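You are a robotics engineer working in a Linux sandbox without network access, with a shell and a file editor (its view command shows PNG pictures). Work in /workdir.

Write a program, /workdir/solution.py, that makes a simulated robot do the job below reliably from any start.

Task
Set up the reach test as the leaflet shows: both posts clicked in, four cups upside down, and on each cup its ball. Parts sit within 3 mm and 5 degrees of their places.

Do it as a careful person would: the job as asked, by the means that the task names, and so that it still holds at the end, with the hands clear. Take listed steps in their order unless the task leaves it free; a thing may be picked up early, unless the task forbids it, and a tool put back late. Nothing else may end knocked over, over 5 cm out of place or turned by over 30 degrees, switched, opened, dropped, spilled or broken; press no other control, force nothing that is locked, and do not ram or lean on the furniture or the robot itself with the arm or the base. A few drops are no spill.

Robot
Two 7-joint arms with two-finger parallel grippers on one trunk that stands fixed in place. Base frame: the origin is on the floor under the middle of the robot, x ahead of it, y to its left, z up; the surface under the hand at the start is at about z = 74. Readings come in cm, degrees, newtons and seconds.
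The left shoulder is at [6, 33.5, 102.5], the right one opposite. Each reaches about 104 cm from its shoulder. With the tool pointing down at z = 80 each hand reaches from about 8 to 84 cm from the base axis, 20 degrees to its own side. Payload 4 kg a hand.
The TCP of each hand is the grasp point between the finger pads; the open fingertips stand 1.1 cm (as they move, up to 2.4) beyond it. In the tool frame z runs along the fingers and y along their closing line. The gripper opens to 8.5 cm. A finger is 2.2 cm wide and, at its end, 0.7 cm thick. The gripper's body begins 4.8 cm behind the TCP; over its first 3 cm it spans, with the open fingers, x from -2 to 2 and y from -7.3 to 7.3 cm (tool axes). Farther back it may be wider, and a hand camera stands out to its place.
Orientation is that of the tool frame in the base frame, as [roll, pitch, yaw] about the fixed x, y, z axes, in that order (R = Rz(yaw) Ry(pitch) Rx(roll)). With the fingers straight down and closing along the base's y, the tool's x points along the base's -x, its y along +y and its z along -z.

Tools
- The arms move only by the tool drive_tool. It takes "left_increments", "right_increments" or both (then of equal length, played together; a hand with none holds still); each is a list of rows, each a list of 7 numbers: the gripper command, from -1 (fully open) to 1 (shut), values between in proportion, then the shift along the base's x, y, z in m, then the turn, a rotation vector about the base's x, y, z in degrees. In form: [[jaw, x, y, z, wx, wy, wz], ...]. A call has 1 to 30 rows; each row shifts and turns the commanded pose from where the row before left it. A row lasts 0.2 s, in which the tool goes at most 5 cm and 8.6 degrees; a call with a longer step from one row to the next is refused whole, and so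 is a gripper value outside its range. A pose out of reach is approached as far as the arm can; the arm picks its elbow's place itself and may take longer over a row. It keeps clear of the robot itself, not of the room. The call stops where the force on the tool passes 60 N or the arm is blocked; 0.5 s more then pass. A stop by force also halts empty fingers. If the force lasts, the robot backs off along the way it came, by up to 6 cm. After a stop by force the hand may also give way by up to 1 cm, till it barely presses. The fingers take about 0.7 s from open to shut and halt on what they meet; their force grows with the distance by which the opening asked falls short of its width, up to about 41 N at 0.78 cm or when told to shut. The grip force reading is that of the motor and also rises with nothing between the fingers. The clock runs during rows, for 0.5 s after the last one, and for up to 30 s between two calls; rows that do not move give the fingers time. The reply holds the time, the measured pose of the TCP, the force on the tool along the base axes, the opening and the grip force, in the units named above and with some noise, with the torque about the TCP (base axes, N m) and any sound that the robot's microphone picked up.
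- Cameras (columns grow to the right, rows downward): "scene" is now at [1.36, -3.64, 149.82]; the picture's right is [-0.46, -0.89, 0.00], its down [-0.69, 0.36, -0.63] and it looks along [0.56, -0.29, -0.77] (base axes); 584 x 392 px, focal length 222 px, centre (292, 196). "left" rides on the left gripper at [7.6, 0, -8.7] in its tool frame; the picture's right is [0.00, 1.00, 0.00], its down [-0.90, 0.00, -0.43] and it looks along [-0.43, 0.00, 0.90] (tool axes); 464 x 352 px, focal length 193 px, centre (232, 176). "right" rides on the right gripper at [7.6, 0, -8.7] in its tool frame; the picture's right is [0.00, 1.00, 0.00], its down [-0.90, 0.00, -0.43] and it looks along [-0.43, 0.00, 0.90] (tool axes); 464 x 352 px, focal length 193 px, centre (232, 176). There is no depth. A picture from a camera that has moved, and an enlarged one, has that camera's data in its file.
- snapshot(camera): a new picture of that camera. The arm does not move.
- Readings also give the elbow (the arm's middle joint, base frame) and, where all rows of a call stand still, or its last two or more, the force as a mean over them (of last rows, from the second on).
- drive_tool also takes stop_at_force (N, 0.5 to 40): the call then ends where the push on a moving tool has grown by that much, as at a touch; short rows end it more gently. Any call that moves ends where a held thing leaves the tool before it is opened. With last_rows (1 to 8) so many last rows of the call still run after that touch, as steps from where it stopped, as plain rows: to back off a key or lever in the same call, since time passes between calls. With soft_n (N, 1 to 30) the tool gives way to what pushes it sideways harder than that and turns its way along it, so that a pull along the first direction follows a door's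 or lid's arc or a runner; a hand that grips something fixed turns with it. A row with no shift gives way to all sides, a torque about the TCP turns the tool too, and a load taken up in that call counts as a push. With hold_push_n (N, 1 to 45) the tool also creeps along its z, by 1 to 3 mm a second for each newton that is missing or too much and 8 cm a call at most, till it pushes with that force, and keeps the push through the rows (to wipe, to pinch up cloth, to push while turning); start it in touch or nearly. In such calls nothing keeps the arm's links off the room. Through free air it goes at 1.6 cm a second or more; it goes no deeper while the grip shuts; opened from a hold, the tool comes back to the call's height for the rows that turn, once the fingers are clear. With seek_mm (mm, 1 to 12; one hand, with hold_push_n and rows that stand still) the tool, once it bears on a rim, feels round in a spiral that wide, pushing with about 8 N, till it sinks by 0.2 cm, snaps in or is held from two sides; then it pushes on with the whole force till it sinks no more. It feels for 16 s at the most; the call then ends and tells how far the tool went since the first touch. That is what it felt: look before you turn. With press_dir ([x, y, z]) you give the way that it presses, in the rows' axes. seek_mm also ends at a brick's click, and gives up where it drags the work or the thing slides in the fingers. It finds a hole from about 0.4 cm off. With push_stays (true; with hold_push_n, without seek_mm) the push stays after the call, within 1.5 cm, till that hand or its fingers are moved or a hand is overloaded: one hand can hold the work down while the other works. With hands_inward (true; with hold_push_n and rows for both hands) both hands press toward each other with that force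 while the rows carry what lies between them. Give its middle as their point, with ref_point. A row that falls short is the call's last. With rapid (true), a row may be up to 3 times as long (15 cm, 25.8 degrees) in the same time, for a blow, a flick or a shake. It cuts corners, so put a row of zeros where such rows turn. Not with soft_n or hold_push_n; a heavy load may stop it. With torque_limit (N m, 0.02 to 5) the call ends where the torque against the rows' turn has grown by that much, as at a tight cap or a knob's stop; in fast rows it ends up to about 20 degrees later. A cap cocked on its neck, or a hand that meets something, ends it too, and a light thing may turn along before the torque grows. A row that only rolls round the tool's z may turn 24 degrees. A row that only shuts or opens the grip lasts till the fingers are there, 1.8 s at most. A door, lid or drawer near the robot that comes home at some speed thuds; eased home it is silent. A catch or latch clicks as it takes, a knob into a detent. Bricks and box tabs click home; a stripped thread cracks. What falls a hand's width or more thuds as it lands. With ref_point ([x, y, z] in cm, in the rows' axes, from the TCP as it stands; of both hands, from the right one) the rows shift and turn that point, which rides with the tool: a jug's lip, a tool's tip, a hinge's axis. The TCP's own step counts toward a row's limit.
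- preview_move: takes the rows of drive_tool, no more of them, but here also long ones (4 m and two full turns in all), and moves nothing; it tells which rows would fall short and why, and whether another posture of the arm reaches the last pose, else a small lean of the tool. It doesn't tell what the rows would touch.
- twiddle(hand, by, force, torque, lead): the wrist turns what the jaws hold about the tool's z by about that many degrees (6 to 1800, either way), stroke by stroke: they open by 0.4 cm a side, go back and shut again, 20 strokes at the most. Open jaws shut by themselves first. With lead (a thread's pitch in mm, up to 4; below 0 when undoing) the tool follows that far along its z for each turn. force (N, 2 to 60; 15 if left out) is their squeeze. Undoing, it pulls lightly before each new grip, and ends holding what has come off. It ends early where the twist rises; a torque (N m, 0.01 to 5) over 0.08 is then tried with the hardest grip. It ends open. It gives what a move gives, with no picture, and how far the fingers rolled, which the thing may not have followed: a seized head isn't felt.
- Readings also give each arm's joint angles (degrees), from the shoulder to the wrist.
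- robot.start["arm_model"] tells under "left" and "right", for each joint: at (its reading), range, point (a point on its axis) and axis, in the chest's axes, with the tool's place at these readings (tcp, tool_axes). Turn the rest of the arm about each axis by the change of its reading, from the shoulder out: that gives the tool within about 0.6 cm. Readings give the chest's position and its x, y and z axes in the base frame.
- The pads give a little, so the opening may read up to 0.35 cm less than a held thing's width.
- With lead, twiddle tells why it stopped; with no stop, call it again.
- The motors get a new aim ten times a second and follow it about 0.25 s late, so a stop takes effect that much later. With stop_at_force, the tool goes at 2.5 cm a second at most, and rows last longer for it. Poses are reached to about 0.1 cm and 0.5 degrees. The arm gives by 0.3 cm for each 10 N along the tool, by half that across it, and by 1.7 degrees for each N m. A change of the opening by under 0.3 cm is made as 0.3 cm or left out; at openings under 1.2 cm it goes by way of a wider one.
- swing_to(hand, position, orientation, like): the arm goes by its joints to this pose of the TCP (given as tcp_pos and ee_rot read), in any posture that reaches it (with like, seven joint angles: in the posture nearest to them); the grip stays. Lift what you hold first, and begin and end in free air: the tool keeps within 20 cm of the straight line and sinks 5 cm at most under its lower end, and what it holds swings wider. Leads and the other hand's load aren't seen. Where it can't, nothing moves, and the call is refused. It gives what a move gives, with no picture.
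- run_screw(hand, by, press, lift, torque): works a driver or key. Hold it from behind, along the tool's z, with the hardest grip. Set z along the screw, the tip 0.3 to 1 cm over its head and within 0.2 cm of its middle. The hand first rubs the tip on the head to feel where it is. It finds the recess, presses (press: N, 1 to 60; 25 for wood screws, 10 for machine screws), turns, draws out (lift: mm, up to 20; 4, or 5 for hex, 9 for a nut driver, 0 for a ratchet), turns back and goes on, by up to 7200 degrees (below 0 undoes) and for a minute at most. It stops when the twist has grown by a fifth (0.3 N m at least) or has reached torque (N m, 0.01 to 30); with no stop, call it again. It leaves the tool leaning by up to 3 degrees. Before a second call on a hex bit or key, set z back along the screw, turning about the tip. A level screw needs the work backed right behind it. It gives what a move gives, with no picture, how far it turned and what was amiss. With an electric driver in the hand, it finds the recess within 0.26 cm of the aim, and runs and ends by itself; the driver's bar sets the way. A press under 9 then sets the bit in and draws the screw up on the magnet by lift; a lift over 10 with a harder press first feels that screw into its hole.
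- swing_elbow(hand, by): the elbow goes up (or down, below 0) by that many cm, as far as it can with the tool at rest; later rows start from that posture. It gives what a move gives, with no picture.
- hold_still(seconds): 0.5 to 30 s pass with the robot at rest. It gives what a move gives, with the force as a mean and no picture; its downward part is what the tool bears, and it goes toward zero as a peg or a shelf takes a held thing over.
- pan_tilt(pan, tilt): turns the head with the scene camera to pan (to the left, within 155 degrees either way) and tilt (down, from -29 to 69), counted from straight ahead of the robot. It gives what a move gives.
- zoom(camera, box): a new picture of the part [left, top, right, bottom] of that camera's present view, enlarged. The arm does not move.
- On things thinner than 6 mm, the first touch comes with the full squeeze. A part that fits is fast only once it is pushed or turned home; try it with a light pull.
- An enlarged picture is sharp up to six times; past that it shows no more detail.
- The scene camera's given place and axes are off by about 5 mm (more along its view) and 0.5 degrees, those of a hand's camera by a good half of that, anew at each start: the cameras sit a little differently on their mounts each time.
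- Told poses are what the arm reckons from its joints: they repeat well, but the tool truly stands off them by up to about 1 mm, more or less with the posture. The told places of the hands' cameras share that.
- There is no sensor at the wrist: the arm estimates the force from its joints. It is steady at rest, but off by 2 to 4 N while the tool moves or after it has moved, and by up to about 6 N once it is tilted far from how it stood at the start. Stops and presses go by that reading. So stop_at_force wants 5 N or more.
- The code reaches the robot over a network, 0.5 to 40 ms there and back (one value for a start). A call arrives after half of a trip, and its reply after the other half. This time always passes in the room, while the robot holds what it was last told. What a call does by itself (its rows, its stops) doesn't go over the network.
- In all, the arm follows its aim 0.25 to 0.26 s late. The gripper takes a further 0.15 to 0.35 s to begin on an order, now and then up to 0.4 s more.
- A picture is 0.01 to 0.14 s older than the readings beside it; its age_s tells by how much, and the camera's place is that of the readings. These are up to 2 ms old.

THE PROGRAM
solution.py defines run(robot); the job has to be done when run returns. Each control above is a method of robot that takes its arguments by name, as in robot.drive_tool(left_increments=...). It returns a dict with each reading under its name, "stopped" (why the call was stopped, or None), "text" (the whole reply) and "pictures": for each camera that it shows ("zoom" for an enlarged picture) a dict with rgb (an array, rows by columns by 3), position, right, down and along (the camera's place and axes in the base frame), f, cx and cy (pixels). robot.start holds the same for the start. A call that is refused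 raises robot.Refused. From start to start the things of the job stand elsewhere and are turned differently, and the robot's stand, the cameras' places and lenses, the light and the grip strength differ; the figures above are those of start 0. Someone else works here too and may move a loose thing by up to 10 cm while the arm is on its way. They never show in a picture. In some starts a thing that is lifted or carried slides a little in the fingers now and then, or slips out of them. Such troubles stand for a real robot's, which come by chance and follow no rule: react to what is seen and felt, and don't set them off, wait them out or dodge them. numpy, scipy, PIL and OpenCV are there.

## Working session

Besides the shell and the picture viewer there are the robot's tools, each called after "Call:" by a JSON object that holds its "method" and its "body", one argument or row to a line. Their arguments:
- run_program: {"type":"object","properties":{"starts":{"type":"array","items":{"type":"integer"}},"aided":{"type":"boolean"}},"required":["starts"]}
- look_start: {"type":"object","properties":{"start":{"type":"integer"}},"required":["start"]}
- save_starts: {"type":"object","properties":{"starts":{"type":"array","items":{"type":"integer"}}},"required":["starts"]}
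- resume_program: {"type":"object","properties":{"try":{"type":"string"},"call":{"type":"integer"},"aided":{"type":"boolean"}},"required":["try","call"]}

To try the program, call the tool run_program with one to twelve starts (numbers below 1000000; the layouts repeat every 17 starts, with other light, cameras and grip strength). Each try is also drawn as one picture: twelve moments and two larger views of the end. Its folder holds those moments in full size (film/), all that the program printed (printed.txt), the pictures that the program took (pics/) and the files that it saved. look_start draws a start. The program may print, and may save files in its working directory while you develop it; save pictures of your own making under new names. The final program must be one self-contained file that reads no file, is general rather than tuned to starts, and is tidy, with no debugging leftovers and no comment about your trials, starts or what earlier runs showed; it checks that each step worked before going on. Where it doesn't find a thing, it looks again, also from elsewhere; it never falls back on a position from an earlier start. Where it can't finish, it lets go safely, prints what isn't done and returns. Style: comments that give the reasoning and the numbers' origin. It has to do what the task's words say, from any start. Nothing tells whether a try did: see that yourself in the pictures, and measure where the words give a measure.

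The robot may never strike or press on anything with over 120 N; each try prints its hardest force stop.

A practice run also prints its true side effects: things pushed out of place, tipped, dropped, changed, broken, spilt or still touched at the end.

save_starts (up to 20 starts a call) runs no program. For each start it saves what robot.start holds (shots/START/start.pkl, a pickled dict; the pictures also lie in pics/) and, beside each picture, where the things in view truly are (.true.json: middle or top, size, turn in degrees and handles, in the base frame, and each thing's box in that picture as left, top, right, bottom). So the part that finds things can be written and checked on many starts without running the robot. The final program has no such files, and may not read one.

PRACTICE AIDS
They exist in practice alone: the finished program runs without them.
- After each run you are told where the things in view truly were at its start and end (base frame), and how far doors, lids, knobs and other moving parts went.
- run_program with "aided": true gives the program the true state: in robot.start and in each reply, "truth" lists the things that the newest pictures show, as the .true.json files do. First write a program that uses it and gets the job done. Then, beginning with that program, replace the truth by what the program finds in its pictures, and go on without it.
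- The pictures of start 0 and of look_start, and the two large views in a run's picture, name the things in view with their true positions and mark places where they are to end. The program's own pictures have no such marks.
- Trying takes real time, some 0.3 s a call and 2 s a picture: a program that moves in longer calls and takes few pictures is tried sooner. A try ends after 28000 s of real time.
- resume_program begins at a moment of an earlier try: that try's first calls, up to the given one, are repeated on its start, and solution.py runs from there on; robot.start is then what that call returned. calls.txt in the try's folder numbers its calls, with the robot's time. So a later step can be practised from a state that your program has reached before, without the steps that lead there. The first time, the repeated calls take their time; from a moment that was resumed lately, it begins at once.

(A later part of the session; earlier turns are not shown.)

```bash
cd /workdir && sed -n 961,1360p solution.py
```

```text
    """Tool poses (ROLLS x LEANS) in a part's frame, the tips at most `deepest` past its axis. All close
    across that axis; a positive lean lowers the camera's side, so that it sees under the part."""
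    steep = (np.abs(LEANS) > 110)[:, None]      # from its lower end, with the tips short of its top
    return (pose(steep * shape.waist * UP, slants(ROLLS, LEANS) @ POINT_DOWN)
            @ pose((np.minimum(shape.depth - 0.5 * steep, deepest) - fingertip(shape.width)) * UP))


def lean_of(tools):
    return np.degrees(np.arctan2(-tools[..., 2, 0], -tools[..., 2, 2]))


class Planner:
    """Chooses postures and ways that keep an arm clear of the room, the parts and the other arm."""

    def __init__(self, hands, parts):
        self.hands, self.parts, self.room = hands, parts, None
        self.random = np.random.default_rng(0)

    def distance(self, points, without):
        """From points (n x 3) to the room and to all parts but those named; right up to about 8 cm."""
        distance = self.room.distance(points)
        for part in self.parts:
            if part.pose is not None and part not in without:
                near = np.abs(points - part.pose[:3, 3]).max(1) < 16
                distance[near] = np.minimum(distance[near], part.shape.distance(part.pose, points[near]))
        return distance

    def gaps(self, hand, centres, radii, without=None):
        """Least gap between an arm's spheres (... x n x 3) and all but the table top."""
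        other = self.hands[self.hands[0] is hand]
        robot = np.r_[np.column_stack(arm_spheres(other.arm, other.joints)),
                      np.c_[apply(other.tool, [[0, 0, -3], [2, 0, -12], [0, 0, -21]]), [8, 9.5, 5]],
                      [[0, 0, z, 14] for z in range(80, 151, 10)]]                  # trunk and head
        points = centres.reshape(-1, 3)
        distance = np.minimum(self.distance(points, (without, hand.part)),
                              (cdist(points, robot[:, :3]) - robot[:, 3]).min(1))
        return (distance.reshape(centres.shape[:-1]) - radii).min(-1)

    def rate(self, hand, tools, width, without=None, rise=HOVER, play=PLAY):
        """The cost (inf where it can't be done) and the best elbow swivel for coming down by `rise`
        to each tool pose, and working the fingers there round something this wide. An easy one
        costs about 2."""
        cost = np.full((len(tools), len(SWIVELS)), np.inf)
        lean = lean_of(tools)
        # Coming straight down needs a level closing line; a joint near its end throws the elbow about.
        some = np.flatnonzero((np.abs(tools[:, 2, 1]) < 0.2) & (lean > -50) & (lean < 70))
        q = hand.arm.inverse(np.stack([tools[some], shifted(tools[some], rise * UP)])[:, :, None], SWIVELS)
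        slack = hand.arm.slack(q).min(0) * (np.abs(q[1] - q[0]).max(-1) < 30)
        usable = slack.max(1) > 10
        if usable.any():
            some, q, slack = some[usable], np.nan_to_num(q[:, usable]), slack[usable]
            bulk = np.unique(np.r_[hand_spheres(width), hand_spheres(width + play)], axis=0)
            centres = apply(tools[some], bulk[:, :3])
            hand_gap = np.min([self.gaps(hand, centres + up * UP, bulk[:, 3], without)
                               for up in np.linspace(0, rise, 4)], 0)
            hand_gap[(centres[..., 2] - bulk[:, 3]).min(1) < self.room.level + 0.25] = 0
            arm_gap = self.gaps(hand, *arm_spheres(hand.arm, q)).min(0)
            sight = apply(tools[some], np.linspace(CAMERA[:3, 3], 0, 6)[1:-1])
            blind = self.gaps(hand, sight, 1.0, without) < 0
            with np.errstate(divide="ignore"):
                of_hand = 2 / np.maximum(hand_gap - 0.1, 0) + ((lean[some] - 30) / 35) ** 2 + 5 * blind
                of_arm = 4 / np.maximum(arm_gap - 0.7, 0) + 8 / np.maximum(slack - 10, 0)
            cost[some] = of_hand[:, None] + of_arm + (SWIVELS / 60) ** 2
        return cost.min(1), SWIVELS[cost.argmin(1)]

    def doubt(self, part, shape=()):
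        """Random extra costs for a part that gave trouble, so that what failed isn't just repeated."""
        return part.troubles * self.random.uniform(0, 2, shape)

    def best_placing(self, hand, joints, part, in_hand, goals):
        """(cost, goal pose, swivel) for the easiest of the goals, from these joint angles and with
        the part held like this."""
        tools = goals.poses @ np.linalg.inv(in_hand)
        cost, swivel = self.rate(hand, tools, part.shape.width, part)
        cost += goals.onward + np.nan_to_num(np.abs(hand.arm.inverse(tools, swivel) - joints).max(1)) / 80
        return cost.min(), goals.poses[cost.argmin()], swivel[cost.argmin()]

    def best_picking(self, part, place, goals, deepest=np.inf):
        """The easiest grasp that gets the part from this place to one of the goals."""
        best = Grasp(np.inf, None, None, None, goals)
        tools = place @ grasps(part.shape, deepest)
        for hand in self.hands:
            cost, swivel = (a.reshape(tools.shape[:2]) for a in
                            self.rate(hand, tools.reshape(-1, 4, 4), part.shape.width, part))
            cost += self.doubt(part, cost.shape)
            if goals.seated and part.shape.kind == "post":
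                cost[:, LEANS < 25] = np.inf        # the disc would hide the peg from the camera
            for k in sorted(zip(cost.argmin(0), range(len(LEANS))), key=cost.__getitem__):
                if cost[k] < best.cost:
                    total = cost[k] + self.best_placing(hand, hand.arm.inverse(tools[k], swivel[k]), part,
                                                        part.shape.held(place, tools[k]), goals)[0]
                    if total < best.cost:
                        best = Grasp(total, hand, tools[k], swivel[k], goals)
        return best

    def seat(self, part):
        return Goals(part.goal(self.room.plate) @ part.shape.twins, 0.0, True)

    def free_places(self, part):
        """Where on the bare table the part can be let go, to stand or to lie with its top toward the
        robot. It may be let go 25 degrees askew: a cup topples from 48, a post on its disc from 70."""
        shape, level = part.shape, self.room.level
        spots = np.array([[x, y, level + 1] for x in range(32, 60, 2) for y in range(-32, 31, 2)])
        space = np.where(self.room.open_table(spots), self.distance(spots, [part]), 0)
        crowding = (np.maximum(8 - space, 0) + np.linalg.norm(spots[:, :2] - [44, -5], axis=1) / 10
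                    + self.room.peril(spots) / 4)
        rolls, spheres = pose(np.zeros(3), about(2, ROLLS)), shape.spheres()
        poses, onward = [], []

        def offer(places, cost):
            gaps = [(self.distance(apply(p, spheres[:, :3]), [part]) - spheres[:, 3]).min() for p in places]
            places = np.array(places)[np.greater(gaps, 2), None]
            poses.append((places @ (shape.twins if shape is BALL else rolls)).reshape(-1, 4, 4))
            onward.append(min(cost, 40) + self.room.peril(poses[-1][:, :3, 3]) / 4)

        for _ in range(4):
            spot = spots[crowding.argmin()]
            crowding[np.linalg.norm(spots - spot, axis=1) < 9] = np.inf
            if shape is not TALL_POST:      # on its 2 cm peg that would tip too easily
                standing = shape.resting(spot, level)
                cost = self.best_picking(part, standing, self.seat(part)).cost
                offer([standing], cost)
                if shape is CUP:
                    offer([shape.resting(spot, level, heading, 25) for heading in ROLLS], cost + 1)
            after = Goals(poses[-1], onward[-1], False) if shape is CUP else self.seat(part)
            for tilt, heading in product(shape.rests[1:2], range(120, 241, 30)):
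                middle = spot + (shape.foot - 3) * about(2, heading)[:, 0]
                lying = [shape.resting(middle, level, heading, tilt + askew) for askew in (0, 25)]
                cost = self.best_picking(part, lying[0], after).cost if len(after.poses) else np.inf
                offer(lying[:1], cost)
                offer(lying[1:], cost + 1)
        if not sum(map(len, poses)):
            raise Trouble("no free place on the table")
        return Goals(np.concatenate(poses), np.concatenate(onward), False)

    def best_shove(self, part):
        """The easiest way to push a part into the open with the shut fingers: a Grasp whose tool
        pose is behind the part, and how far to push from there."""
        hull = apply(part.pose, part.shape.hull)
        middle, fingers = (hull.min(0) + hull.max(0)) / 2, hand_spheres(0)
        turns = slants(ROLLS, (-30, -15, 0, 15, 30, 45)) @ POINT_DOWN
        best = (Grasp(np.inf, None, None, None, None), None)
        for roll, sign in product(range(len(ROLLS)), (1, -1)):
            way = sign * turns[roll, 0, :, 1]       # along the closing line, with a finger's flat back
            # The tips, 0.7 cm thick, start 0.7 cm behind the part and pass over the 1.2 cm plate.
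            start = middle - way * (((middle - hull) @ way).max() + 1.4)
            start[2] = self.room.floor(middle) + 1.55
            tools = pose(start, turns[roll]) @ pose(-fingertip(0) * UP)
            tools[:, 2, 3] += start[2] - (apply(tools, fingers[:, :3])[..., 2] - fingers[:, 3]).min(1)
            for hand in self.hands:
                cost, swivel = self.rate(hand, tools, 0, play=0)
                for length in np.arange(2, 13, 2) if np.isfinite(cost.min()) else ():
                    cost = np.maximum(cost, self.rate(hand, shifted(tools, length * way), 0, part, play=0)[0])
                    # Once all else has failed, it may glance off the kit's own parts and go a short way.
                    moved = hull[::5] + length * way + 0.5 * UP
                    if (self.distance(moved, [part]).min() < 0.2 - 0.3 * min(part.troubles, 3)
                            or min(prism.distance(moved).min() for prism in self.room.prisms) < 0.05):
                        break
                    end = np.array([[*(middle + length * way)[:2], self.room.level + 0.6]])
                    space = np.where(self.room.open_table(end + 8 * way), self.distance(end, [part]), 0)[0]
                    k = cost.argmin()
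                    total = cost[k] + 3 * max(7 - space, 0) + abs(length - 4) / 4 + self.doubt(part)
                    if (length > 2 or part.troubles > 1) and total < best[0].cost:
                        best = (Grasp(total, hand, tools[k], swivel[k], None), length * way)
        return best

    def way(self, hand, target, swivel):
        """Joint postures to pass on the way to the target, the last being the target's own."""
        arm, bulk = hand.arm, hand.bulk()
        start, end = hand.joints, arm.inverse(target, swivel)
        if arm.slack(end) < 0:
            raise Trouble("out of reach")

        def gaps_at(q):
            centres = apply(arm.forward(q)[2], bulk[:, :3])
            # The arm model is good to 1 cm, and the links' spheres are 1 cm larger than the links.
            return np.min([self.gaps(hand, centres, bulk[:, 3]),
                           (centres[..., 2] - bulk[:, 3]).min(-1) - self.room.level,
                           self.gaps(hand, *arm_spheres(arm, q)) + 1], 0)

        def judged(stops):
            q = np.concatenate([np.linspace(a, b, int(np.abs(b - a).max() / 2) + 2)
                                for a, b in zip(stops, stops[1:])])
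            gaps, track = gaps_at(q), arm.forward(q)[2][:, :3, 3]
            crowding = np.sum(np.maximum(3.5 - gaps, 0) ** 2) if gaps.min() > needed else np.inf
            cost = crowding + len(q) / 10 + len(stops) / 3
            if hand.part is not None:       # should it fall, then from low down and well within the table
                cost += np.mean(np.maximum(track[:, 2], track[[0, -1], 2].min()) + self.room.peril(track))
            return Route(cost, crowding, stops)

        needed = min(1.5, gaps_at(np.array([start, end])).min() - 0.3)
        outs, ins = ([[q]] + [[q, above] for above in raised(arm, q)] for q in (start, end))
        routes = [judged(a + between + b[::-1]) for a, b in product(outs, ins)
                  for between in ([], straightened(arm, a[-1], b[-1]))]
        if min(route.crowding for route in routes) > 3:
            detours = (outs[-1][-1] + ins[-1][-1]) / 2 + self.random.normal(0, 16, (60, 7))
            routes += [judged(outs[-1] + [q] + ins[-1][::-1]) for q in detours if arm.slack(q) > 0]
        best = min(routes, key=lambda route: route.cost)
        if not np.isfinite(best.cost):
            raise Trouble("no clear way")
        return [q for a, b in zip(best.stops, best.stops[1:]) for q in legs(arm, a, b)]

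    def go(self, hand, target, swivel):
        stops = self.way(hand, target, swivel)
        while stops:
            try:
                hand.swing(hand.arm.forward(stops[0])[2] if stops[1:] else target, stops[0])
                stops.pop(0)
            except Refusal:
                if np.abs(stops[0] - hand.joints).max() < 15:
                    raise
                stops.insert(0, (hand.joints + stops[0]) / 2)


def raised(arm, q):
    """Postures with the tool straight above where it is in this one."""
    above = arm.inverse(pose(np.outer((3, 6, 12), UP)) @ arm.forward(q)[2], arm.swivel(q))
    return above[arm.slack(above) > 0]


def straightened(arm, start, end):
    """Postures between two that keep the TCP near the straight line; the joints alone swing it wide."""
    q = np.linspace(start, end, int(np.abs(end - start).max() / 50) + 3)
    tools = arm.forward(q)[2]
    tools[:, :3, 3] = np.linspace(tools[0, :3, 3], tools[-1, :3, 3], len(q))
    q = arm.inverse(tools, arm.swivel(q))[1:-1]
    return list(q[arm.slack(q) > 0])


def legs(arm, start, end):
    """Halve a swing till each piece is well within swing_to's bounds (20 cm aside, 5 cm down) and
    leaves no doubt about which way round the tool turns."""
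    track = arm.forward(np.linspace(start, end, 21))[2][:, :3, 3]
    aside = np.linalg.norm(track - np.linspace(track[0], track[-1], 21), axis=1).max()
    if aside < 12 and track[:, 2].min() > track[[0, -1], 2].min() - 3 and np.abs(end - start).max() < 100:
        return [end]
    return legs(arm, start, (start + end) / 2) + legs(arm, (start + end) / 2, end)


# ---------------------------------------------------------------- the job

class Job:
    def __init__(self, robot):
        self.link = Link(robot)
        self.hands = [Hand(self.link, side) for side in ("left", "right")]
        self.head = Camera(self.link, "scene")
        self.parts = leaflet_steps()
        self.planner = Planner(self.hands, self.parts)
        self.level, self.plate, self.calibrated = TABLE_LEVEL, None, False
        self.wide, self.overviews = None, []
        self.hemmed_in = None       # a part that must come out before those around it are put back

    # ------------------------------------------------------------ looking

    def screen(self, view, part=None, plate=False):
        """Mark in a view what hides this part (or the plate), or can't be told from it by colour."""
        view.hidden[:] = 0
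        for hand in self.hands:
            spheres = hand_spheres(hand.opening)
            view.hide_spheres(apply(hand.tool, spheres[:, :3]), spheres[:, 3])
            view.hide_spheres(*arm_spheres(hand.arm, hand.joints))
        if part is None and not plate:
            return view
        if part is not None and part.colour == "blue":
            view.hidden |= view.silhouette(PLATE_BLUE, self.plate, 0.1)
        depth = np.inf if plate or part.pose is None else np.linalg.norm(part.pose[:3, 3] - view.pose[:3, 3])
        for other in self.parts:
            if other is not part and other.pose is not None and (
                    np.linalg.norm(other.pose[:3, 3] - view.pose[:3, 3]) < depth
                    or other.colour in alike(part.colour)):
                view.hidden |= view.silhouette(other.shape.solids, other.pose, 0.15)
        return view

    def locate(self, view, part, reach, headings=(0,)):
        """Refit a part near where it was last seen: (pose, support, visible)."""
        self.screen(view, part)
        starts = part.pose @ pose(np.zeros(3), about(2, headings))
        return max((fit_resting(view, *part.look(start, view), start, reach) for start in starts),
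                   key=lambda result: result[1])

    def sighting(self, camera, view, part):
        """(quality, pose) of a lost part in the camera's view, or (0, None). Shadows and holes can
        pass for a cup: a match mustn't cut into a placed part, and an unclear one is seen enlarged."""
        for quality, place in find_part(self.screen(view, part), part, self.planner.room):
            hull, support = apply(place, part.shape.hull), 1.0
            if any(other.shape.distance(other.pose, hull).min() < -0.8 for other in self.parts if other.placed):
                continue
            if quality < 0.85:
                part.pose = place
                place, support, _ = self.locate(camera.zoom(hull, 1.5), part, 0.5)
                part.pose = None
            if support > (0.75 if part.colour == "blue" else 0.55):     # the other kit is blue too
                return quality, place
        return 0.0, None

    def search(self, view):
        """Check the loose parts against a view, and seek those that aren't where they were."""
        for part in self.parts:
            if not part.placed and part.pose is not None:
                place, support, visible = self.locate(view, part, 0.5)
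                if visible > 0.4 and (support < 0.65 or np.linalg.norm((place - part.pose)[:3, 3]) > 0.4):
                    part.pose = None
        for part in self.parts:
            if part.pose is None and self.calibrated and (not isinstance(part.seat, Part) or part.seat.placed):
                part.pose = goal = part.goal(self.plate)        # it may have fallen onto its seat
                plain = self.locate(view, part, 0.6)
                place, support, visible = (fit_fallen(view, part, goal, goal[2, 3] - part.shape.foot, plain[1])
                                           or plain)
                part.pose = place if support > 0.75 and visible > 0.5 else None
        missing = [part for part in self.parts if part.pose is None]
        while missing:
            # Of parts that share a colour, the clearest match goes first and is then masked out.
            found = {part: self.sighting(self.head, view, part)
                     for part in missing if part.colour == missing[0].colour}
            part = max(found, key=lambda part: found[part][0])
            part.pose = found[part][1]
            missing.remove(part)

    def seek(self, part):
        """Look for a lost part all over the table: from the head, then from close by with the hands."""
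        spots = [np.array([x, y, self.level]) for y in (-10, -36, 16, 42) for x in (70, 47, 24)]
        for by_hand, spot in product((False, True), spots):
            if by_hand:
                hand = self.hands[int(spot[1] < 0)]
                try:
                    self.park(self.hands[self.hands[0] is hand])
                    self.look_at(hand, spot, 35, 0, 15)
                except Trouble:
                    continue
            camera = hand.camera if by_hand else self.head
            view = camera.snapshot() if by_hand else camera.zoom([spot], 18)
            part.pose = self.sighting(camera, view, part)[1]
            if part.pose is not None:
                self.account_for([part])
                return
        raise Lost("it is nowhere to be seen")

    def survey(self):
        """With both arms aside, map the room and the parts anew from the head."""
        for hand in self.hands:
            self.park(hand)
        self.wide = self.wide or self.head.snapshot()
        if not self.calibrated:
            self.plate = find_plate(self.wide, self.level)
            if self.plate is None:
                raise Trouble("the plate isn't in sight")
        view = self.head.zoom(apply(self.plate, [[30, 30, 0], [30, -38, 0], [-26, 28, 0], [-26, -38, 0]]), 2)
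        self.overviews = [self.screen(view), self.screen(self.wide)]
        self.planner.room = Room(self.overviews, self.level, self.plate)
        self.check_placed()
        self.search(view)
        for view in self.overviews:
            self.screen(view).hidden |= view.silhouette([PLATE_SLAB, *PLATE_BLUE], self.plate, 0.7)
        self.account_for([part for part in self.parts if part.pose is not None])

    def account_for(self, parts):
        """Whatever else the head's views show on the table is an obstacle."""
        for view, part in product(self.overviews, parts):
            view.hidden |= view.silhouette([part.shape.hull], part.pose, 0.7)
        self.planner.room.add_clutter(self.overviews)

    def check_placed(self):
        """See that the top of each stack is in its place; what bears it must then be right too."""
        placed = [part for part in self.parts if part.placed]
        if not placed:
            return
        view = self.head.zoom(np.concatenate([apply(part.pose, part.shape.hull) for part in placed]), 2)
        for part in reversed(placed):
            borne = [other for other in self.parts if other.seat is part]
            # A lost cup may have fallen onto its post and hide it; a clicked post stays where it is.
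            if not any(other.placed or (other.pose is None and other.shape is CUP) for other in borne):
                place, support, visible = self.locate(view, part, 0.4)
                # This view is good to 0.07 cm. Aim well inside the task's 3 mm, but not for ever.
                tolerance = 0.3 if part.shape.kind == "post" else min(0.19 + 0.04 * part.redone, 0.3)
                if visible > 0.25:
                    part.pose = place if support > 0.5 else None
                    if part.pose is None or not self.in_place(part, place, tolerance):
                        print(f"The {part.name} isn't seen in its place.")
                        part.placed, part.redone = False, part.redone + 1

    def in_place(self, part, place, tolerance, tilt=4):
        goal = part.goal(self.plate)
        return (np.linalg.norm(place[:3, 3] - goal[:3, 3]) < tolerance
                and (part.shape is BALL or angle(place[:3, 2], UP) < tilt))

    # ------------------------------------------------------------ getting ready

    def park(self, hand):
        """Ahead of its shoulder, above the leaflet's height and out of the head's view of the table."""
        target = pose([52, 34 * hand.outward, self.level + 40], about(2, 60 * hand.outward) @ POINT_DOWN)
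        if np.linalg.norm(hand.tool[:3, 3] - target[:3, 3]) > 1:
            self.planner.go(hand, target, 0)

    def look_at(self, hand, point, distance, roll, lean):
        """Bring the hand's camera to face a point from this distance, about so rolled and leant."""
        turns = (slants(ROLLS, LEANS) @ POINT_DOWN).reshape(-1, 3, 3)
        # 8 degrees off the tool's z is the middle of the view that the fingers leave free.
        tools = pose(point - turns @ (CAMERA[:3, 3] + distance * about(1, -8)[:, 2]), turns)
        cost, swivel = self.planner.rate(hand, tools, FULL_OPEN - PLAY, rise=0)
        cost += (wrap(np.repeat(ROLLS, len(LEANS)) - roll) / 25) ** 2 + ((lean_of(tools) - lean) / 10) ** 2
```

```bash
cd /workdir && sed -n 1361,1745p solution.py
```

```text
        if not np.isfinite(cost.min()):
            raise Trouble("no posture to look from")
        self.planner.go(hand, tools[cost.argmin()], swivel[cost.argmin()])

    def calibrate(self):
        """Fit the plate's place and the three cameras' mounts to views of its four seats.

        Seen with the tool rolled and leant in different ways, a mount's error moves the seats about
        while the plate's own place doesn't.
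        """
        seats, views = np.concatenate(PLATE_BLUE), {}
        for k, hand in enumerate(self.hands):
            for roll, lean in ((60, 0), (150, 0), (75, 40), (0, 40)):
                self.look_at(hand, self.plate[:3, 3], 27, roll * hand.outward, lean)
                views[self.screen(hand.camera.zoom(apply(self.plate, seats), 4), plate=True)] = k
            self.park(hand)
        found = [place for place in (find_plate(view, self.level) for view in list(views)[::3])
                 if place is not None]
        if not found:
            raise Trouble("the hands' cameras don't show the plate")
        rough = pose(np.median(found, 0)[:3, 3], found[0][:3, :3])

        def plate(x):
            return pose(rough[:3, 3] + x[:3], about(2, x[3]) @ rough[:3, :3])

        def mount(x, k):
            return nudge(x[4 + 6 * k:10 + 6 * k])

        error = np.array([0.5, 0.5, 0.8, 0.5, 0.5, 0.5])    # as told for the head; a good half for a hand
        x, support, *_ = fit(list(views), PLATE_BLUE, ("blue",),
                             lambda x, view: np.linalg.inv(view.told @ mount(x, views[view])) @ plate(x),
                             np.r_[1, 1, 0.3, 2, 0.6 * error, 0.6 * error], 1.2)
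        view = self.screen(self.head.zoom(apply(self.plate, seats), 4), plate=True)
        offset = np.r_[(plate(x) - self.plate)[:3, 3] @ view.told[:3, :3], 0, 0, 0]
        y, head_support, *_ = fit([view], PLATE_BLUE, ("blue",),
                                  lambda y, view: np.linalg.inv(view.told @ nudge(y)) @ plate(x),
                                  error, 1.0, offset)
        if min(support, head_support) < 0.6:
            raise Trouble("the views of the plate don't agree")
        for k, hand in enumerate(self.hands):
            hand.camera.mount = mount(x, k)
        self.head.mount, self.plate, self.wide, self.calibrated = nudge(y), plate(x), None, True
        self.level = self.plate[2, 3] - PLATE_THICK
        for part in self.parts:
            part.pose = None

    # ------------------------------------------------------------ picking up

    def choose(self, part, aside):
        """The grasp for taking the part to its seat or, where that is easier, by way of a free place."""
        options = [] if aside else [self.planner.best_picking(part, part.pose, self.planner.seat(part))]
        if aside or options[0].cost > AWKWARD:
            places = self.planner.free_places(part)
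            options.append(self.planner.best_picking(part, part.pose, places))
            if part.shape is not BALL and min(grasp.cost for grasp in options) > 2 * AWKWARD:
                # Held by the very tips, a part that fell onto the plate comes out from between the seats.
                shallow = self.planner.best_picking(part, part.pose, places, deepest=0.6)
                options.append(shallow._replace(cost=shallow.cost + AWKWARD))
        return min(options, key=lambda grasp: grasp.cost + 3 * (not grasp.goals.seated))

    def hover(self, grasp, opening):
        self.park(self.hands[self.hands[0] is grasp.hand])
        grasp.hand.grip(opening)
        self.planner.go(grasp.hand, shifted(grasp.tool, HOVER * UP), grasp.swivel)

    def follow(self, hand, part, tool):
        """Look at the part from above the tool pose, and return that pose corrected; or None if the
        part is found too far off for that."""
        before = part.pose
        upright = abs(before[2, 2]) > 0.9
        # From the head, a standing post's disc hides how its peg is turned.
        headings = (0, 30, -30) if upright and part.shape.kind == "post" else (0,)
        view = hand.camera.zoom(apply(before, part.shape.hull), 2)
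        plain = self.locate(view, part, 0.8, headings)
        part.pose, support, visible = fit_fallen(view, part, before, self.level, plain[1]) or plain
        if support < 0.55 or visible < 0.3:
            part.pose = None
            part.pose = self.sighting(hand.camera, hand.camera.snapshot(), part)[1]
            if part.pose is None:
                raise Trouble("it is no longer where it was")
        elif np.linalg.norm((part.pose - before)[:3, 3]) < 0.7 and (
                part.shape is BALL or angle(part.pose[:3, 2], before[:3, 2]) < 15):
            lying = not upright and part.shape is not BALL
            spin = about(2, lying * (heading_of(part.pose[:3, 2]) - heading_of(before[:3, 2])))
            return pose(part.pose[:3, 3] + spin @ (tool - before)[:3, 3], spin @ tool[:3, :3])
        self.account_for([part])
        return None

    def pick(self, hand, part, tool):
        hand.move(shifted(tool, HOVER * UP))
        hand.move(tool, stop_at_force=8)
        view = hand.camera.zoom(apply(part.pose, part.shape.hull), 1.5)
        place, support, visible = self.locate(view, part, 0.5)
        off = (place - part.pose)[:3, 3] @ view.pose[:3, :3] * [1, 1, 0.5]      # the range is seen half as well
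        if visible > 0.25 and (support < 0.5 or np.linalg.norm(off) > 0.55):
            raise Trouble("it isn't between the fingers")
        hand.take(part)
        part.placed = False
        hand.move(shifted(hand.tool, HOVER * UP))

    def shove(self, part, grasp, push):
        self.hover(grasp, 0)
        grasp.hand.move(grasp.tool, stop_at_force=8)
        part.pose, part.shoves = None, part.shoves + 1
        grasp.hand.line(shifted(grasp.tool, push), stop_at_force=8)
        grasp.hand.move(shifted(grasp.hand.tool, -0.7 * unit(push)))
        grasp.hand.move(shifted(grasp.hand.tool, HOVER * UP))

    def make_room(self, part):
        """There is no room for the fingers round the part: push it into the open or, failing that,
        take away what is nearest to it, loose parts before placed ones."""
        def gap(other):
            return other.shape.distance(other.pose, apply(part.pose, part.shape.hull)).min()

        near = [other for other in self.parts if other.pose is not None and gap(other) < 6
                and not (other.placed and other.shape.kind == "post")]
        near.sort(key=lambda other: (other.placed, other.shoves > 1, other is not part, gap(other)))
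        for other in map(self.top_of, near):
            if other is not part and self.choose(other, aside=True).cost < HOPELESS:
                self.hemmed_in = part if other.placed else self.hemmed_in
                return self.transfer(other, aside=True)
            if not other.placed and other.shoves < 6:
                grasp, push = self.planner.best_shove(other)
                if grasp.hand is not None:
                    return self.shove(other, grasp, push)
        part.pose = None        # it may have been seen wrongly
        raise Trouble("there is no room to grasp it or to push it free")

    # ------------------------------------------------------------ putting down

    def measure_held(self, hand, view):
        """Update the held part's pose in the hand: it may have slid, pivoted or twisted between the pads."""
        part, tool = hand.part, hand.tool
        part.pose = tool @ hand.in_hand
        views = [self.screen(view, part)]
        if part.shape is TALL_POST:     # it pivots toward the hand's camera, which sees that poorly
            views.append(self.screen(self.head.zoom(apply(part.pose, part.shape.hull), 2), part))

        def refit(twist, reach):
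            def held(x):
                return pose(hand.in_hand[:3, 3] + x[:3], turn(x[3:6]) @ hand.in_hand[:3, :3] @ about(2, twist))

            def in_camera(x, seen_in):
                # x[6] is how much more than usual it is flattened; x[7:] the arm's error, seen from the head.
                flattened = np.diag([1, 1 - part.shape.give * (1 + x[6]), 1, 1])
                true_tool = tool if seen_in is view else shifted(tool, x[7:])
                return np.linalg.inv(seen_in.pose) @ true_tool @ flattened @ held(x)

            spread = np.r_[np.array([1, 0.25, 1, 10, 15, 10]) * reach, 0.5, 0.2, 0.2, 0.2]
            x, support, visible, snugness = fit(views, *part.look(part.pose, view), in_camera, spread, reach)
            return snugness + 0.015 * (twist == 0), held(x), support, visible       # noise is about 0.01

        # A peg jams when twisted by 4 degrees. Face on, the outline hardly shows that much, nor which
        # way a larger twist goes; so the fit of a post also starts from either side.
        twists = (0, 10, -10) if part.shape.kind == "post" else (0,)
        for reach in (0.4, 1.2):
            _, in_hand, support, visible = max((refit(twist, reach) for twist in twists), key=lambda r: r[0])
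            if visible < 0.2 and hand.grips:
                return      # something hides it, but it is felt; the head checks it afterwards
            if support > 0.7 and visible > 0.2:
                hand.in_hand = part.shape.held(in_hand, np.eye(4))
                part.pose = tool @ hand.in_hand
                return
        raise Trouble("it isn't seen in the hand")

    def seat_offset(self, view, part):
        """How far to aim off: what is left of the arm's and camera's errors shows in the seat's place."""
        if isinstance(part.seat, Part):
            solids, colours, place = part.seat.shape.solids, alike(part.seat.colour), part.seat.pose
            self.screen(view, part.seat)
        else:
            solids, colours, place = [PLATE_BLUE[(SOCKETS + BOSSES).index(part.seat)]], ("blue",), self.plate
            self.screen(view, plate=True)
        x, support, visible, _ = fit([view], solids, colours,
                                     lambda x, view: np.linalg.inv(view.pose) @ shifted(place, x),
                                     [0.1, 0.1, 0.1], 0.3)      # both errors are about 1 mm
        if support < (0.15 if part.shape is BALL else 0.5) and visible > 0.3:
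            raise Trouble("its seat isn't as it should be")
        if support < 0.6:       # sheen may spoil most of a cup's outline; the head's view is better then
            x[:] = 0
        if isinstance(part.seat, Part):     # go halfway to where the head saw the bearing part stand
            x[:2] += (place - part.seat.goal(self.plate))[:2, 3] / 2
        return x

    def carry(self, hand, goals):
        """Bring the held part over the easiest of the goal poses, and return that one."""
        cost, goal, swivel = self.planner.best_placing(hand, hand.joints, hand.part, hand.in_hand, goals)
        if not np.isfinite(cost):
            raise Trouble("no room for the hand to put it there")
        self.planner.go(hand, shifted(goal @ np.linalg.inv(hand.in_hand), HOVER * UP), swivel)
        return goal

    def aligned(self, hand, goal):
        """The tool pose that puts the held part at the goal; a round part isn't turned about its axis."""
        now = hand.tool @ hand.in_hand
        if hand.part.shape is CUP:
            spin = turn_between(goal[:3, :3], now[:3, :3]) @ goal[:3, 2]
            goal = goal @ pose(np.zeros(3), about(2, spin))
        return goal @ np.linalg.inv(hand.in_hand)

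    def release(self, hand):
        part, hand.part = hand.part, None
        part.pose = hand.tool @ hand.in_hand
        hand.grip(part.shape.width + PLAY)
        hand.move(shifted(hand.tool, HOVER * UP))

    def set_down(self, hand, goals, look=True):
        part = hand.part
        goal = self.carry(hand, goals)
        if look:
            self.measure_held(hand, hand.camera.zoom(apply(hand.tool @ hand.in_hand, part.shape.hull), 1.5))
        tool = self.aligned(hand, goal)
        hand.move(shifted(tool, HOVER * UP))
        hand.line(tool, stop_at_force=6)
        self.release(hand)

    def put_on_seat(self, hand):
        part, planned_for, misses = hand.part, None, 0
        post = part.shape.kind == "post"
        # After a miss, look from another height: the background may have spoilt the outline.
        heights = cycle(np.array([3.0, 2.4, 1.8]) + SOCKET_DEPTH * post)
        height = next(heights)
        for _ in range(8):
            if planned_for is None:
                goal, planned_for = self.carry(hand, self.planner.seat(part)), hand.in_hand
                hand.move(shifted(self.aligned(hand, goal), height * UP))
            around_seat = goal[:3, 3] - part.shape.foot * UP + lathe([(2.7, 0), (2.7, -2)])
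            view = hand.camera.zoom(np.r_[apply(hand.tool @ hand.in_hand, part.shape.hull), around_seat], 1)
            self.measure_held(hand, view)
            if differ(hand.in_hand, planned_for, 0.6, 8):       # it slid: the hand needs its room elsewhere
                planned_for = None
                continue
            seat = shifted(goal, self.seat_offset(view, part))
            tool = self.aligned(hand, seat)
            if post and misses > 1:     # the peg's bevel takes up 1.5 mm; try that far to either side in range
                tool = shifted(tool, 0.15 * (-1) ** misses * unit(tool[:3, 0] * [1, 1, 0]))
            above, before = shifted(tool, height * UP), hand.tool
            hand.move(above)
            if differ(above, before, 0.4, 4):       # too long a correction to trust without a new look
                continue
            if self.lower(hand, tool, seat) and (not post or self.click_in(hand)):
                self.release(hand)
                if part.shape is BALL:
                    self.centre_ball(hand, part, tool)
                part.placed, part.pose = True, goal
                return
            misses, height = misses + 1, next(heights)
            hand.move(shifted(tool, height * UP))
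        raise Trouble("it doesn't settle on its seat")

    def lower(self, hand, tool, seat):
        """Go gently down to the tool pose, and see whether the held part is then at the seat."""
        part = hand.part
        if part.shape.kind == "post":       # the catch stops the peg about 0.2 cm short
            hand.move(shifted(tool, (SOCKET_DEPTH + 0.4) * UP), 1.0)
            hand.line(shifted(tool, 0.2 * UP), 0.2, stop_at_force=8)
        else:
            hand.line(tool, 1.0, stop_at_force=6)
        self.measure_held(hand, hand.camera.zoom(apply(hand.tool @ hand.in_hand, part.shape.hull), 1))
        # Caught on a rim it would be 0.7 to 1.2 cm too high, or tilted by 9 degrees.
        return (np.linalg.norm((part.pose - seat)[:3, 3]) < (0.6 if part.shape.kind == "post" else 0.3)
                and (part.shape is BALL or angle(part.pose[:3, 2], UP) < 6))

    def centre_ball(self, hand, ball, tool):
        """A ball stays wherever in the dimple it is let go, and the hand's camera may err by 2 mm.
        Look from the head, and from the same tool pose move the ball by what is missing."""
        for _ in range(2):
            goal = ball.pose = ball.goal(self.plate)
            ball.pose, support, visible = self.locate(self.head.zoom(apply(goal, BALL.hull), 2), ball, 0.4)
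            missing = (goal - ball.pose)[:3, 3] * [1, 1, 0]
            if visible < 0.6 or support < 0.7 or not 0.14 < np.linalg.norm(missing) < 0.5:
                return
            hand.move(tool, stop_at_force=8)
            hand.take(ball)
            for step in (0.5 * UP, missing):
                tool = shifted(tool, step)
                hand.move(tool)
            tool = shifted(tool, -0.5 * UP)
            hand.line(tool, 0.5, stop_at_force=6)
            self.release(hand)

    def click_in(self, hand):
        """Press a post home whose peg is in its socket; tells whether it clicked and holds."""
        clicks = self.link.clicks
        for force in (20, 28, 36):      # push fits take up to 30 N
            if self.link.clicks == clicks:
                hand.drive(10, hold_push_n=force, press_dir=[0, 0, -1])
        if self.link.clicks == clicks:
            return False
        # Ease off, then pull lightly: a post that is home takes about 20 N to come out.
        pressed = hand.tool
        for _ in range(2):
            hand.line(shifted(pressed, 1.2 * UP), 0.1, stop_at_force=6)
        return hand.tool[2, 3] - pressed[2, 3] < 0.3

    # ------------------------------------------------------------ the whole

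    def transfer(self, part, aside):
        """Bring the part one move nearer to its seat, or set it aside."""
        if part.pose is None:
            self.seek(part)
        for _ in range(4):
            grasp = self.choose(part, aside)
            if grasp.cost > HOPELESS:
                return self.make_room(part)
            self.hover(grasp, part.shape.width + PLAY)
            tool = self.follow(grasp.hand, part, grasp.tool)
            if tool is not None:
                break
        else:
            if part.troubles > 1 and part.shoves < 6:       # it lies oddly; a push may lay it flat
                return self.make_room(part)
            raise Trouble("it isn't seen in one place twice")
        if part.shape.kind != "post" and not aside and self.in_place(part, part.pose, 0.12):
            part.placed = True
            return
        self.pick(grasp.hand, part, tool)
        if part is self.hemmed_in:
            self.hemmed_in = None
        if grasp.goals.seated:
            self.put_on_seat(grasp.hand)
        else:
            self.set_down(grasp.hand, grasp.goals)

    def top_of(self, part):
        """The part itself or, if it bears others, the uppermost of them."""
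        for other in self.parts:
            if other.seat is part and other.pose is not None and self.in_place(other, other.pose, 1.5, 30):
                return self.top_of(other)
        return part

    def let_go(self):
        """After a trouble: put down what is still held, open the fingers and come up from the table."""
        for hand in self.hands:
            try:
                if hand.part is not None:
                    hand.drive(4)       # time for the fingers to shut if they are empty
                if hand.part is not None and hand.grips:
                    hand.move(shifted(hand.tool, 3 * UP))
                    self.set_down(hand, self.planner.free_places(hand.part), look=False)
            except Trouble as trouble:
                print(f"Putting the {hand.part.name if hand.part else 'part'} aside: {trouble}.")
                if hand.part is not None and hand.grips:
                    hand.line(shifted(hand.tool, (self.level + 2 - hand.tool[2, 3]) * UP), stop_at_force=6)
            if hand.part is not None:
                hand.part.pose, hand.part = None, None
            if hand.tool[2, 3] < self.level + 20:
                hand.grip(hand.opening + PLAY)
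                hand.line(shifted(hand.tool, HOVER * UP), stop_at_force=15)

    def prepare(self, attempt):
        """Face the table, a little differently at each attempt, then find the plate and calibrate."""
        self.link.call("pan_tilt", pan=-12 + (0, 12, -12)[attempt % 3], tilt=52)
        self.wide = None
        self.planner.room = Room([self.screen(self.head.snapshot())], self.level)
        self.survey()
        self.calibrate()

    def run(self):
        """Always take the first part that isn't in its place, so that anything undone is done again."""
        tries = dict.fromkeys([None, *self.parts], 0)
        while max(tries.values()) < 22:
            part = top = None
            try:
                if not self.calibrated:
                    self.prepare(tries[None])
                self.survey()
                part = next((part for part in self.parts if not part.placed), None)
                if part is None:
                    print("The reach test is set up.")
                    return
                top = self.top_of(self.hemmed_in or part)
                self.transfer(top, aside=top is not part)
            except (Trouble, ValueError, cv2.error) as trouble:     # the others: a picture of no use
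                if top is not None:
                    top.troubles += 1
                print(f"{top.name.capitalize() if top else 'Looking round'}: {trouble}.")
                self.let_go()
                tries[part] += 10 * isinstance(trouble, Lost)    # two whole searches are enough
            tries[part] += 1
        print("Not done:", ", ".join(part.name for part in self.parts if not part.placed) or "the last check")


def run(robot):
    Job(robot).run()
```

```bash
cd /workdir && awk '$2>345 && $2<450' runs/065_start357/calls.txt | cut -c1-80 | tr '\n' ';' ; echo; ls runs/065_start357/pics | grep png | tr '\n' ' '; cat sh.py | head -30
```

```text
217 347.9 s swing_to;218 351.2 s swing_to;219 354.5 s swing_to;220 357.7 s swing_to;221 357.8 s zoom;222 358.5 s drive_tool;223 361.4 s drive_tool;224 361.5 s zoom;225 362.8 s drive_tool;226 363.9 s drive_tool;227 365.6 s swing_to;228 368.0 s swing_to;229 368.9 s drive_tool;230 368.9 s zoom;231 369.7 s drive_tool;232 371.4 s drive_tool;233 371.4 s zoom;234 372.6 s drive_tool;235 373.9 s drive_tool;236 373.9 s zoom;237 379.3 s swing_to;238 384.4 s swing_to;239 384.4 s zoom;240 385.1 s zoom;241 386.7 s drive_tool;242 390.2 s swing_to;243 390.2 s zoom;244 391.0 s drive_tool;245 393.9 s drive_tool;246 393.9 s zoom;247 395.8 s drive_tool;248 396.9 s drive_tool;249 399.8 s swing_to;250 400.7 s drive_tool;251 401.5 s drive_tool;252 401.5 s zoom;253 402.9 s drive_tool;254 403.8 s drive_tool;255 410.5 s swing_to;256 412.2 s swing_to;257 413.1 s swing_to;258 413.9 s drive_tool;259 416.8 s drive_tool;260 418.1 s drive_tool;261 419.3 s drive_tool;262 420.4 s drive_tool;263 423.3 s drive_tool;264 426.4 s swing_to;265 426.4 s zoom;266 427.2 s zoom;267 429.8 s drive_tool;268 435.4 s swing_to;269 440.6 s swing_to;270 440.6 s zoom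;271 441.4 s drive_tool;272 444.3 s drive_tool;273 444.4 s zoom;274 446.3 s drive_tool;275 447.4 s drive_tool;276 448.1 s drive_tool;277 448.9 s drive_tool;
000_left.png 000_right.png 000_scene.png 002_scene.png 007_scene.png 008_zoom.png 011_zoom.png 013_zoom.png 016_zoom.png 018_zoom.png 022_zoom.png 025_zoom.png 027_zoom.png 030_zoom.png 032_zoom.png 034_scene.png 035_zoom.png 039_zoom.png 043_zoom.png 049_zoom.png 050_zoom.png 059_zoom.png 067_zoom.png 072_zoom.png 083_zoom.png 084_zoom.png 088_zoom.png 089_zoom.png 101_zoom.png 102_zoom.png 107_zoom.png 108_right.png 111_zoom.png 115_zoom.png 123_zoom.png 128_zoom.png 137_zoom.png 138_zoom.png 142_zoom.png 147_zoom.png 153_zoom.png 156_zoom.png 160_zoom.png 161_zoom.png 166_zoom.png 169_zoom.png 176_zoom.png 179_zoom.png 181_zoom.png 185_zoom.png 189_zoom.png 194_zoom.png 195_zoom.png 200_zoom.png 204_zoom.png 211_zoom.png 213_zoom.png 216_zoom.png 222_zoom.png 223_zoom.png 227_zoom.png 232_zoom.png 239_zoom.png 242_zoom.png 248_zoom.png 249_zoom.png 255_zoom.png 259_zoom.png 265_zoom.png 268_zoom.png 271_zoom.png 275_zoom.png 276_zoom.png 279_zoom.png 282_zoom.png 288_zoom.png 302_zoom.png 303_zoom.png 308_zoom.png 311_zoom.png 320_zoom.png 323_zoom.png 327_zoom.png 335_zoom.png 338_zoom.png 339_zoom.png 344_zoom.png 347_zoom.png 352_zoom.png 355_zoom.png 359_zoom.png 368_zoom.png 373_zoom.png 374_zoom.png 380_zoom.png 384_zoom.png 392_zoom.png 394_zoom.png 397_zoom.png 400_zoom.png 404_zoom.png 405_zoom.png import sys,glob
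from dev import *
# usage: sh.py run ncols scale patterns...
run=glob.glob('runs/'+sys.argv[1])[0]; n=int(sys.argv[2]); sc=float(sys.argv[3])
fs=[f for p in sys.argv[4:] for f in sorted(glob.glob(f'{run}/{p}')) if not f.endswith('json')]
sheet([cv2.resize(np.array(Image.open(f).convert('RGB')),None,fx=sc,fy=sc,interpolation=cv2.INTER_AREA) for f in fs],n,labels=[os.path.basename(f)[:-4] for f in fs])
```

```bash
cd /workdir && grep -n "def sheet" -A12 dev.py | head -20; python3 sh.py 065_start357 4 0.7 pics/271_zoom.png pics/275_zoom.png pics/276_zoom.png pics/279_zoom.png pics/282_zoom.png pics/288_zoom.png pics/302_zoom.png pics/320_zoom.png; ls -t /tmp/*.png *.png 2>/dev/null | head -3
```

```text
27:def sheet(ims,n,path='/workdir/v/a.png',labels=None):
28-    h=max(i.shape[0] for i in ims); w=max(i.shape[1] for i in ims)
29-    W=np.zeros((h*((len(ims)+n-1)//n),w*n,3),np.uint8)
30-    for j,i in enumerate(ims):
31-        i=i.copy()
32-        if labels: cv2.putText(i,str(labels[j]),(4,i.shape[0]-6),0,.5,(255,0,255),2)
33-        W[h*(j//n):h*(j//n)+i.shape[0],w*(j%n):w*(j%n)+i.shape[1]]=i
34-    Image.fromarray(W).save(path)
```

View /workdir/v/a.png

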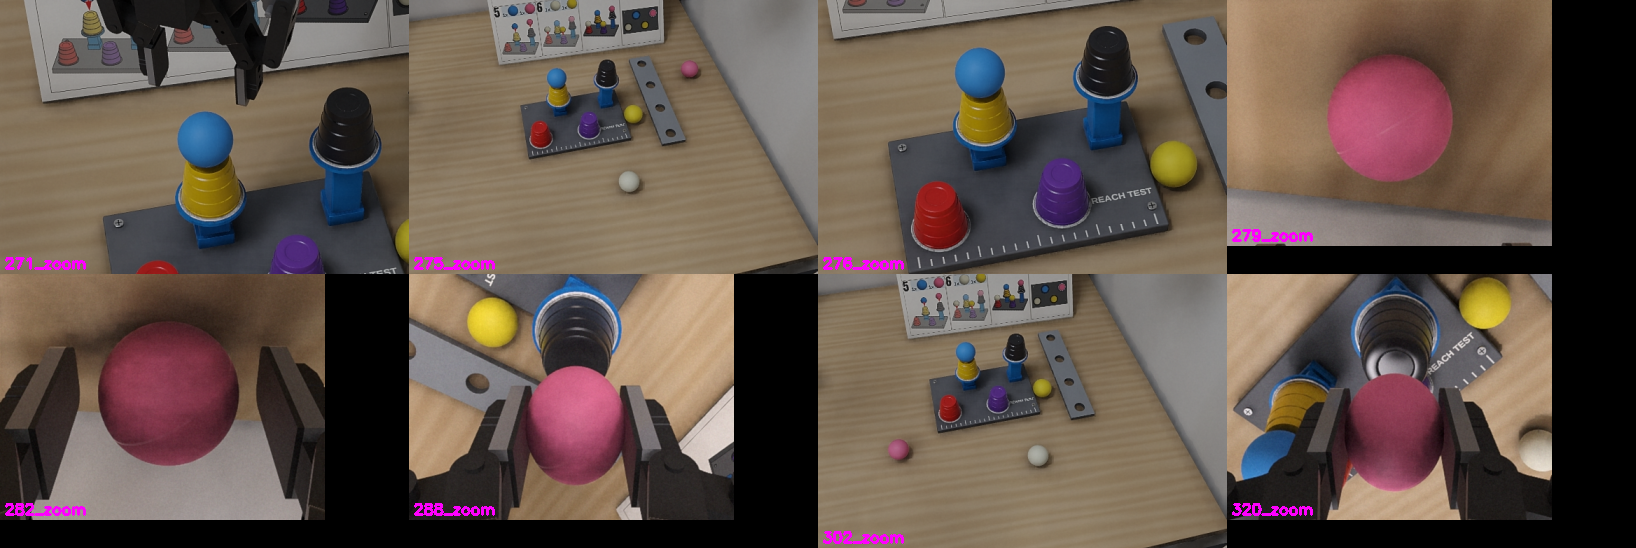

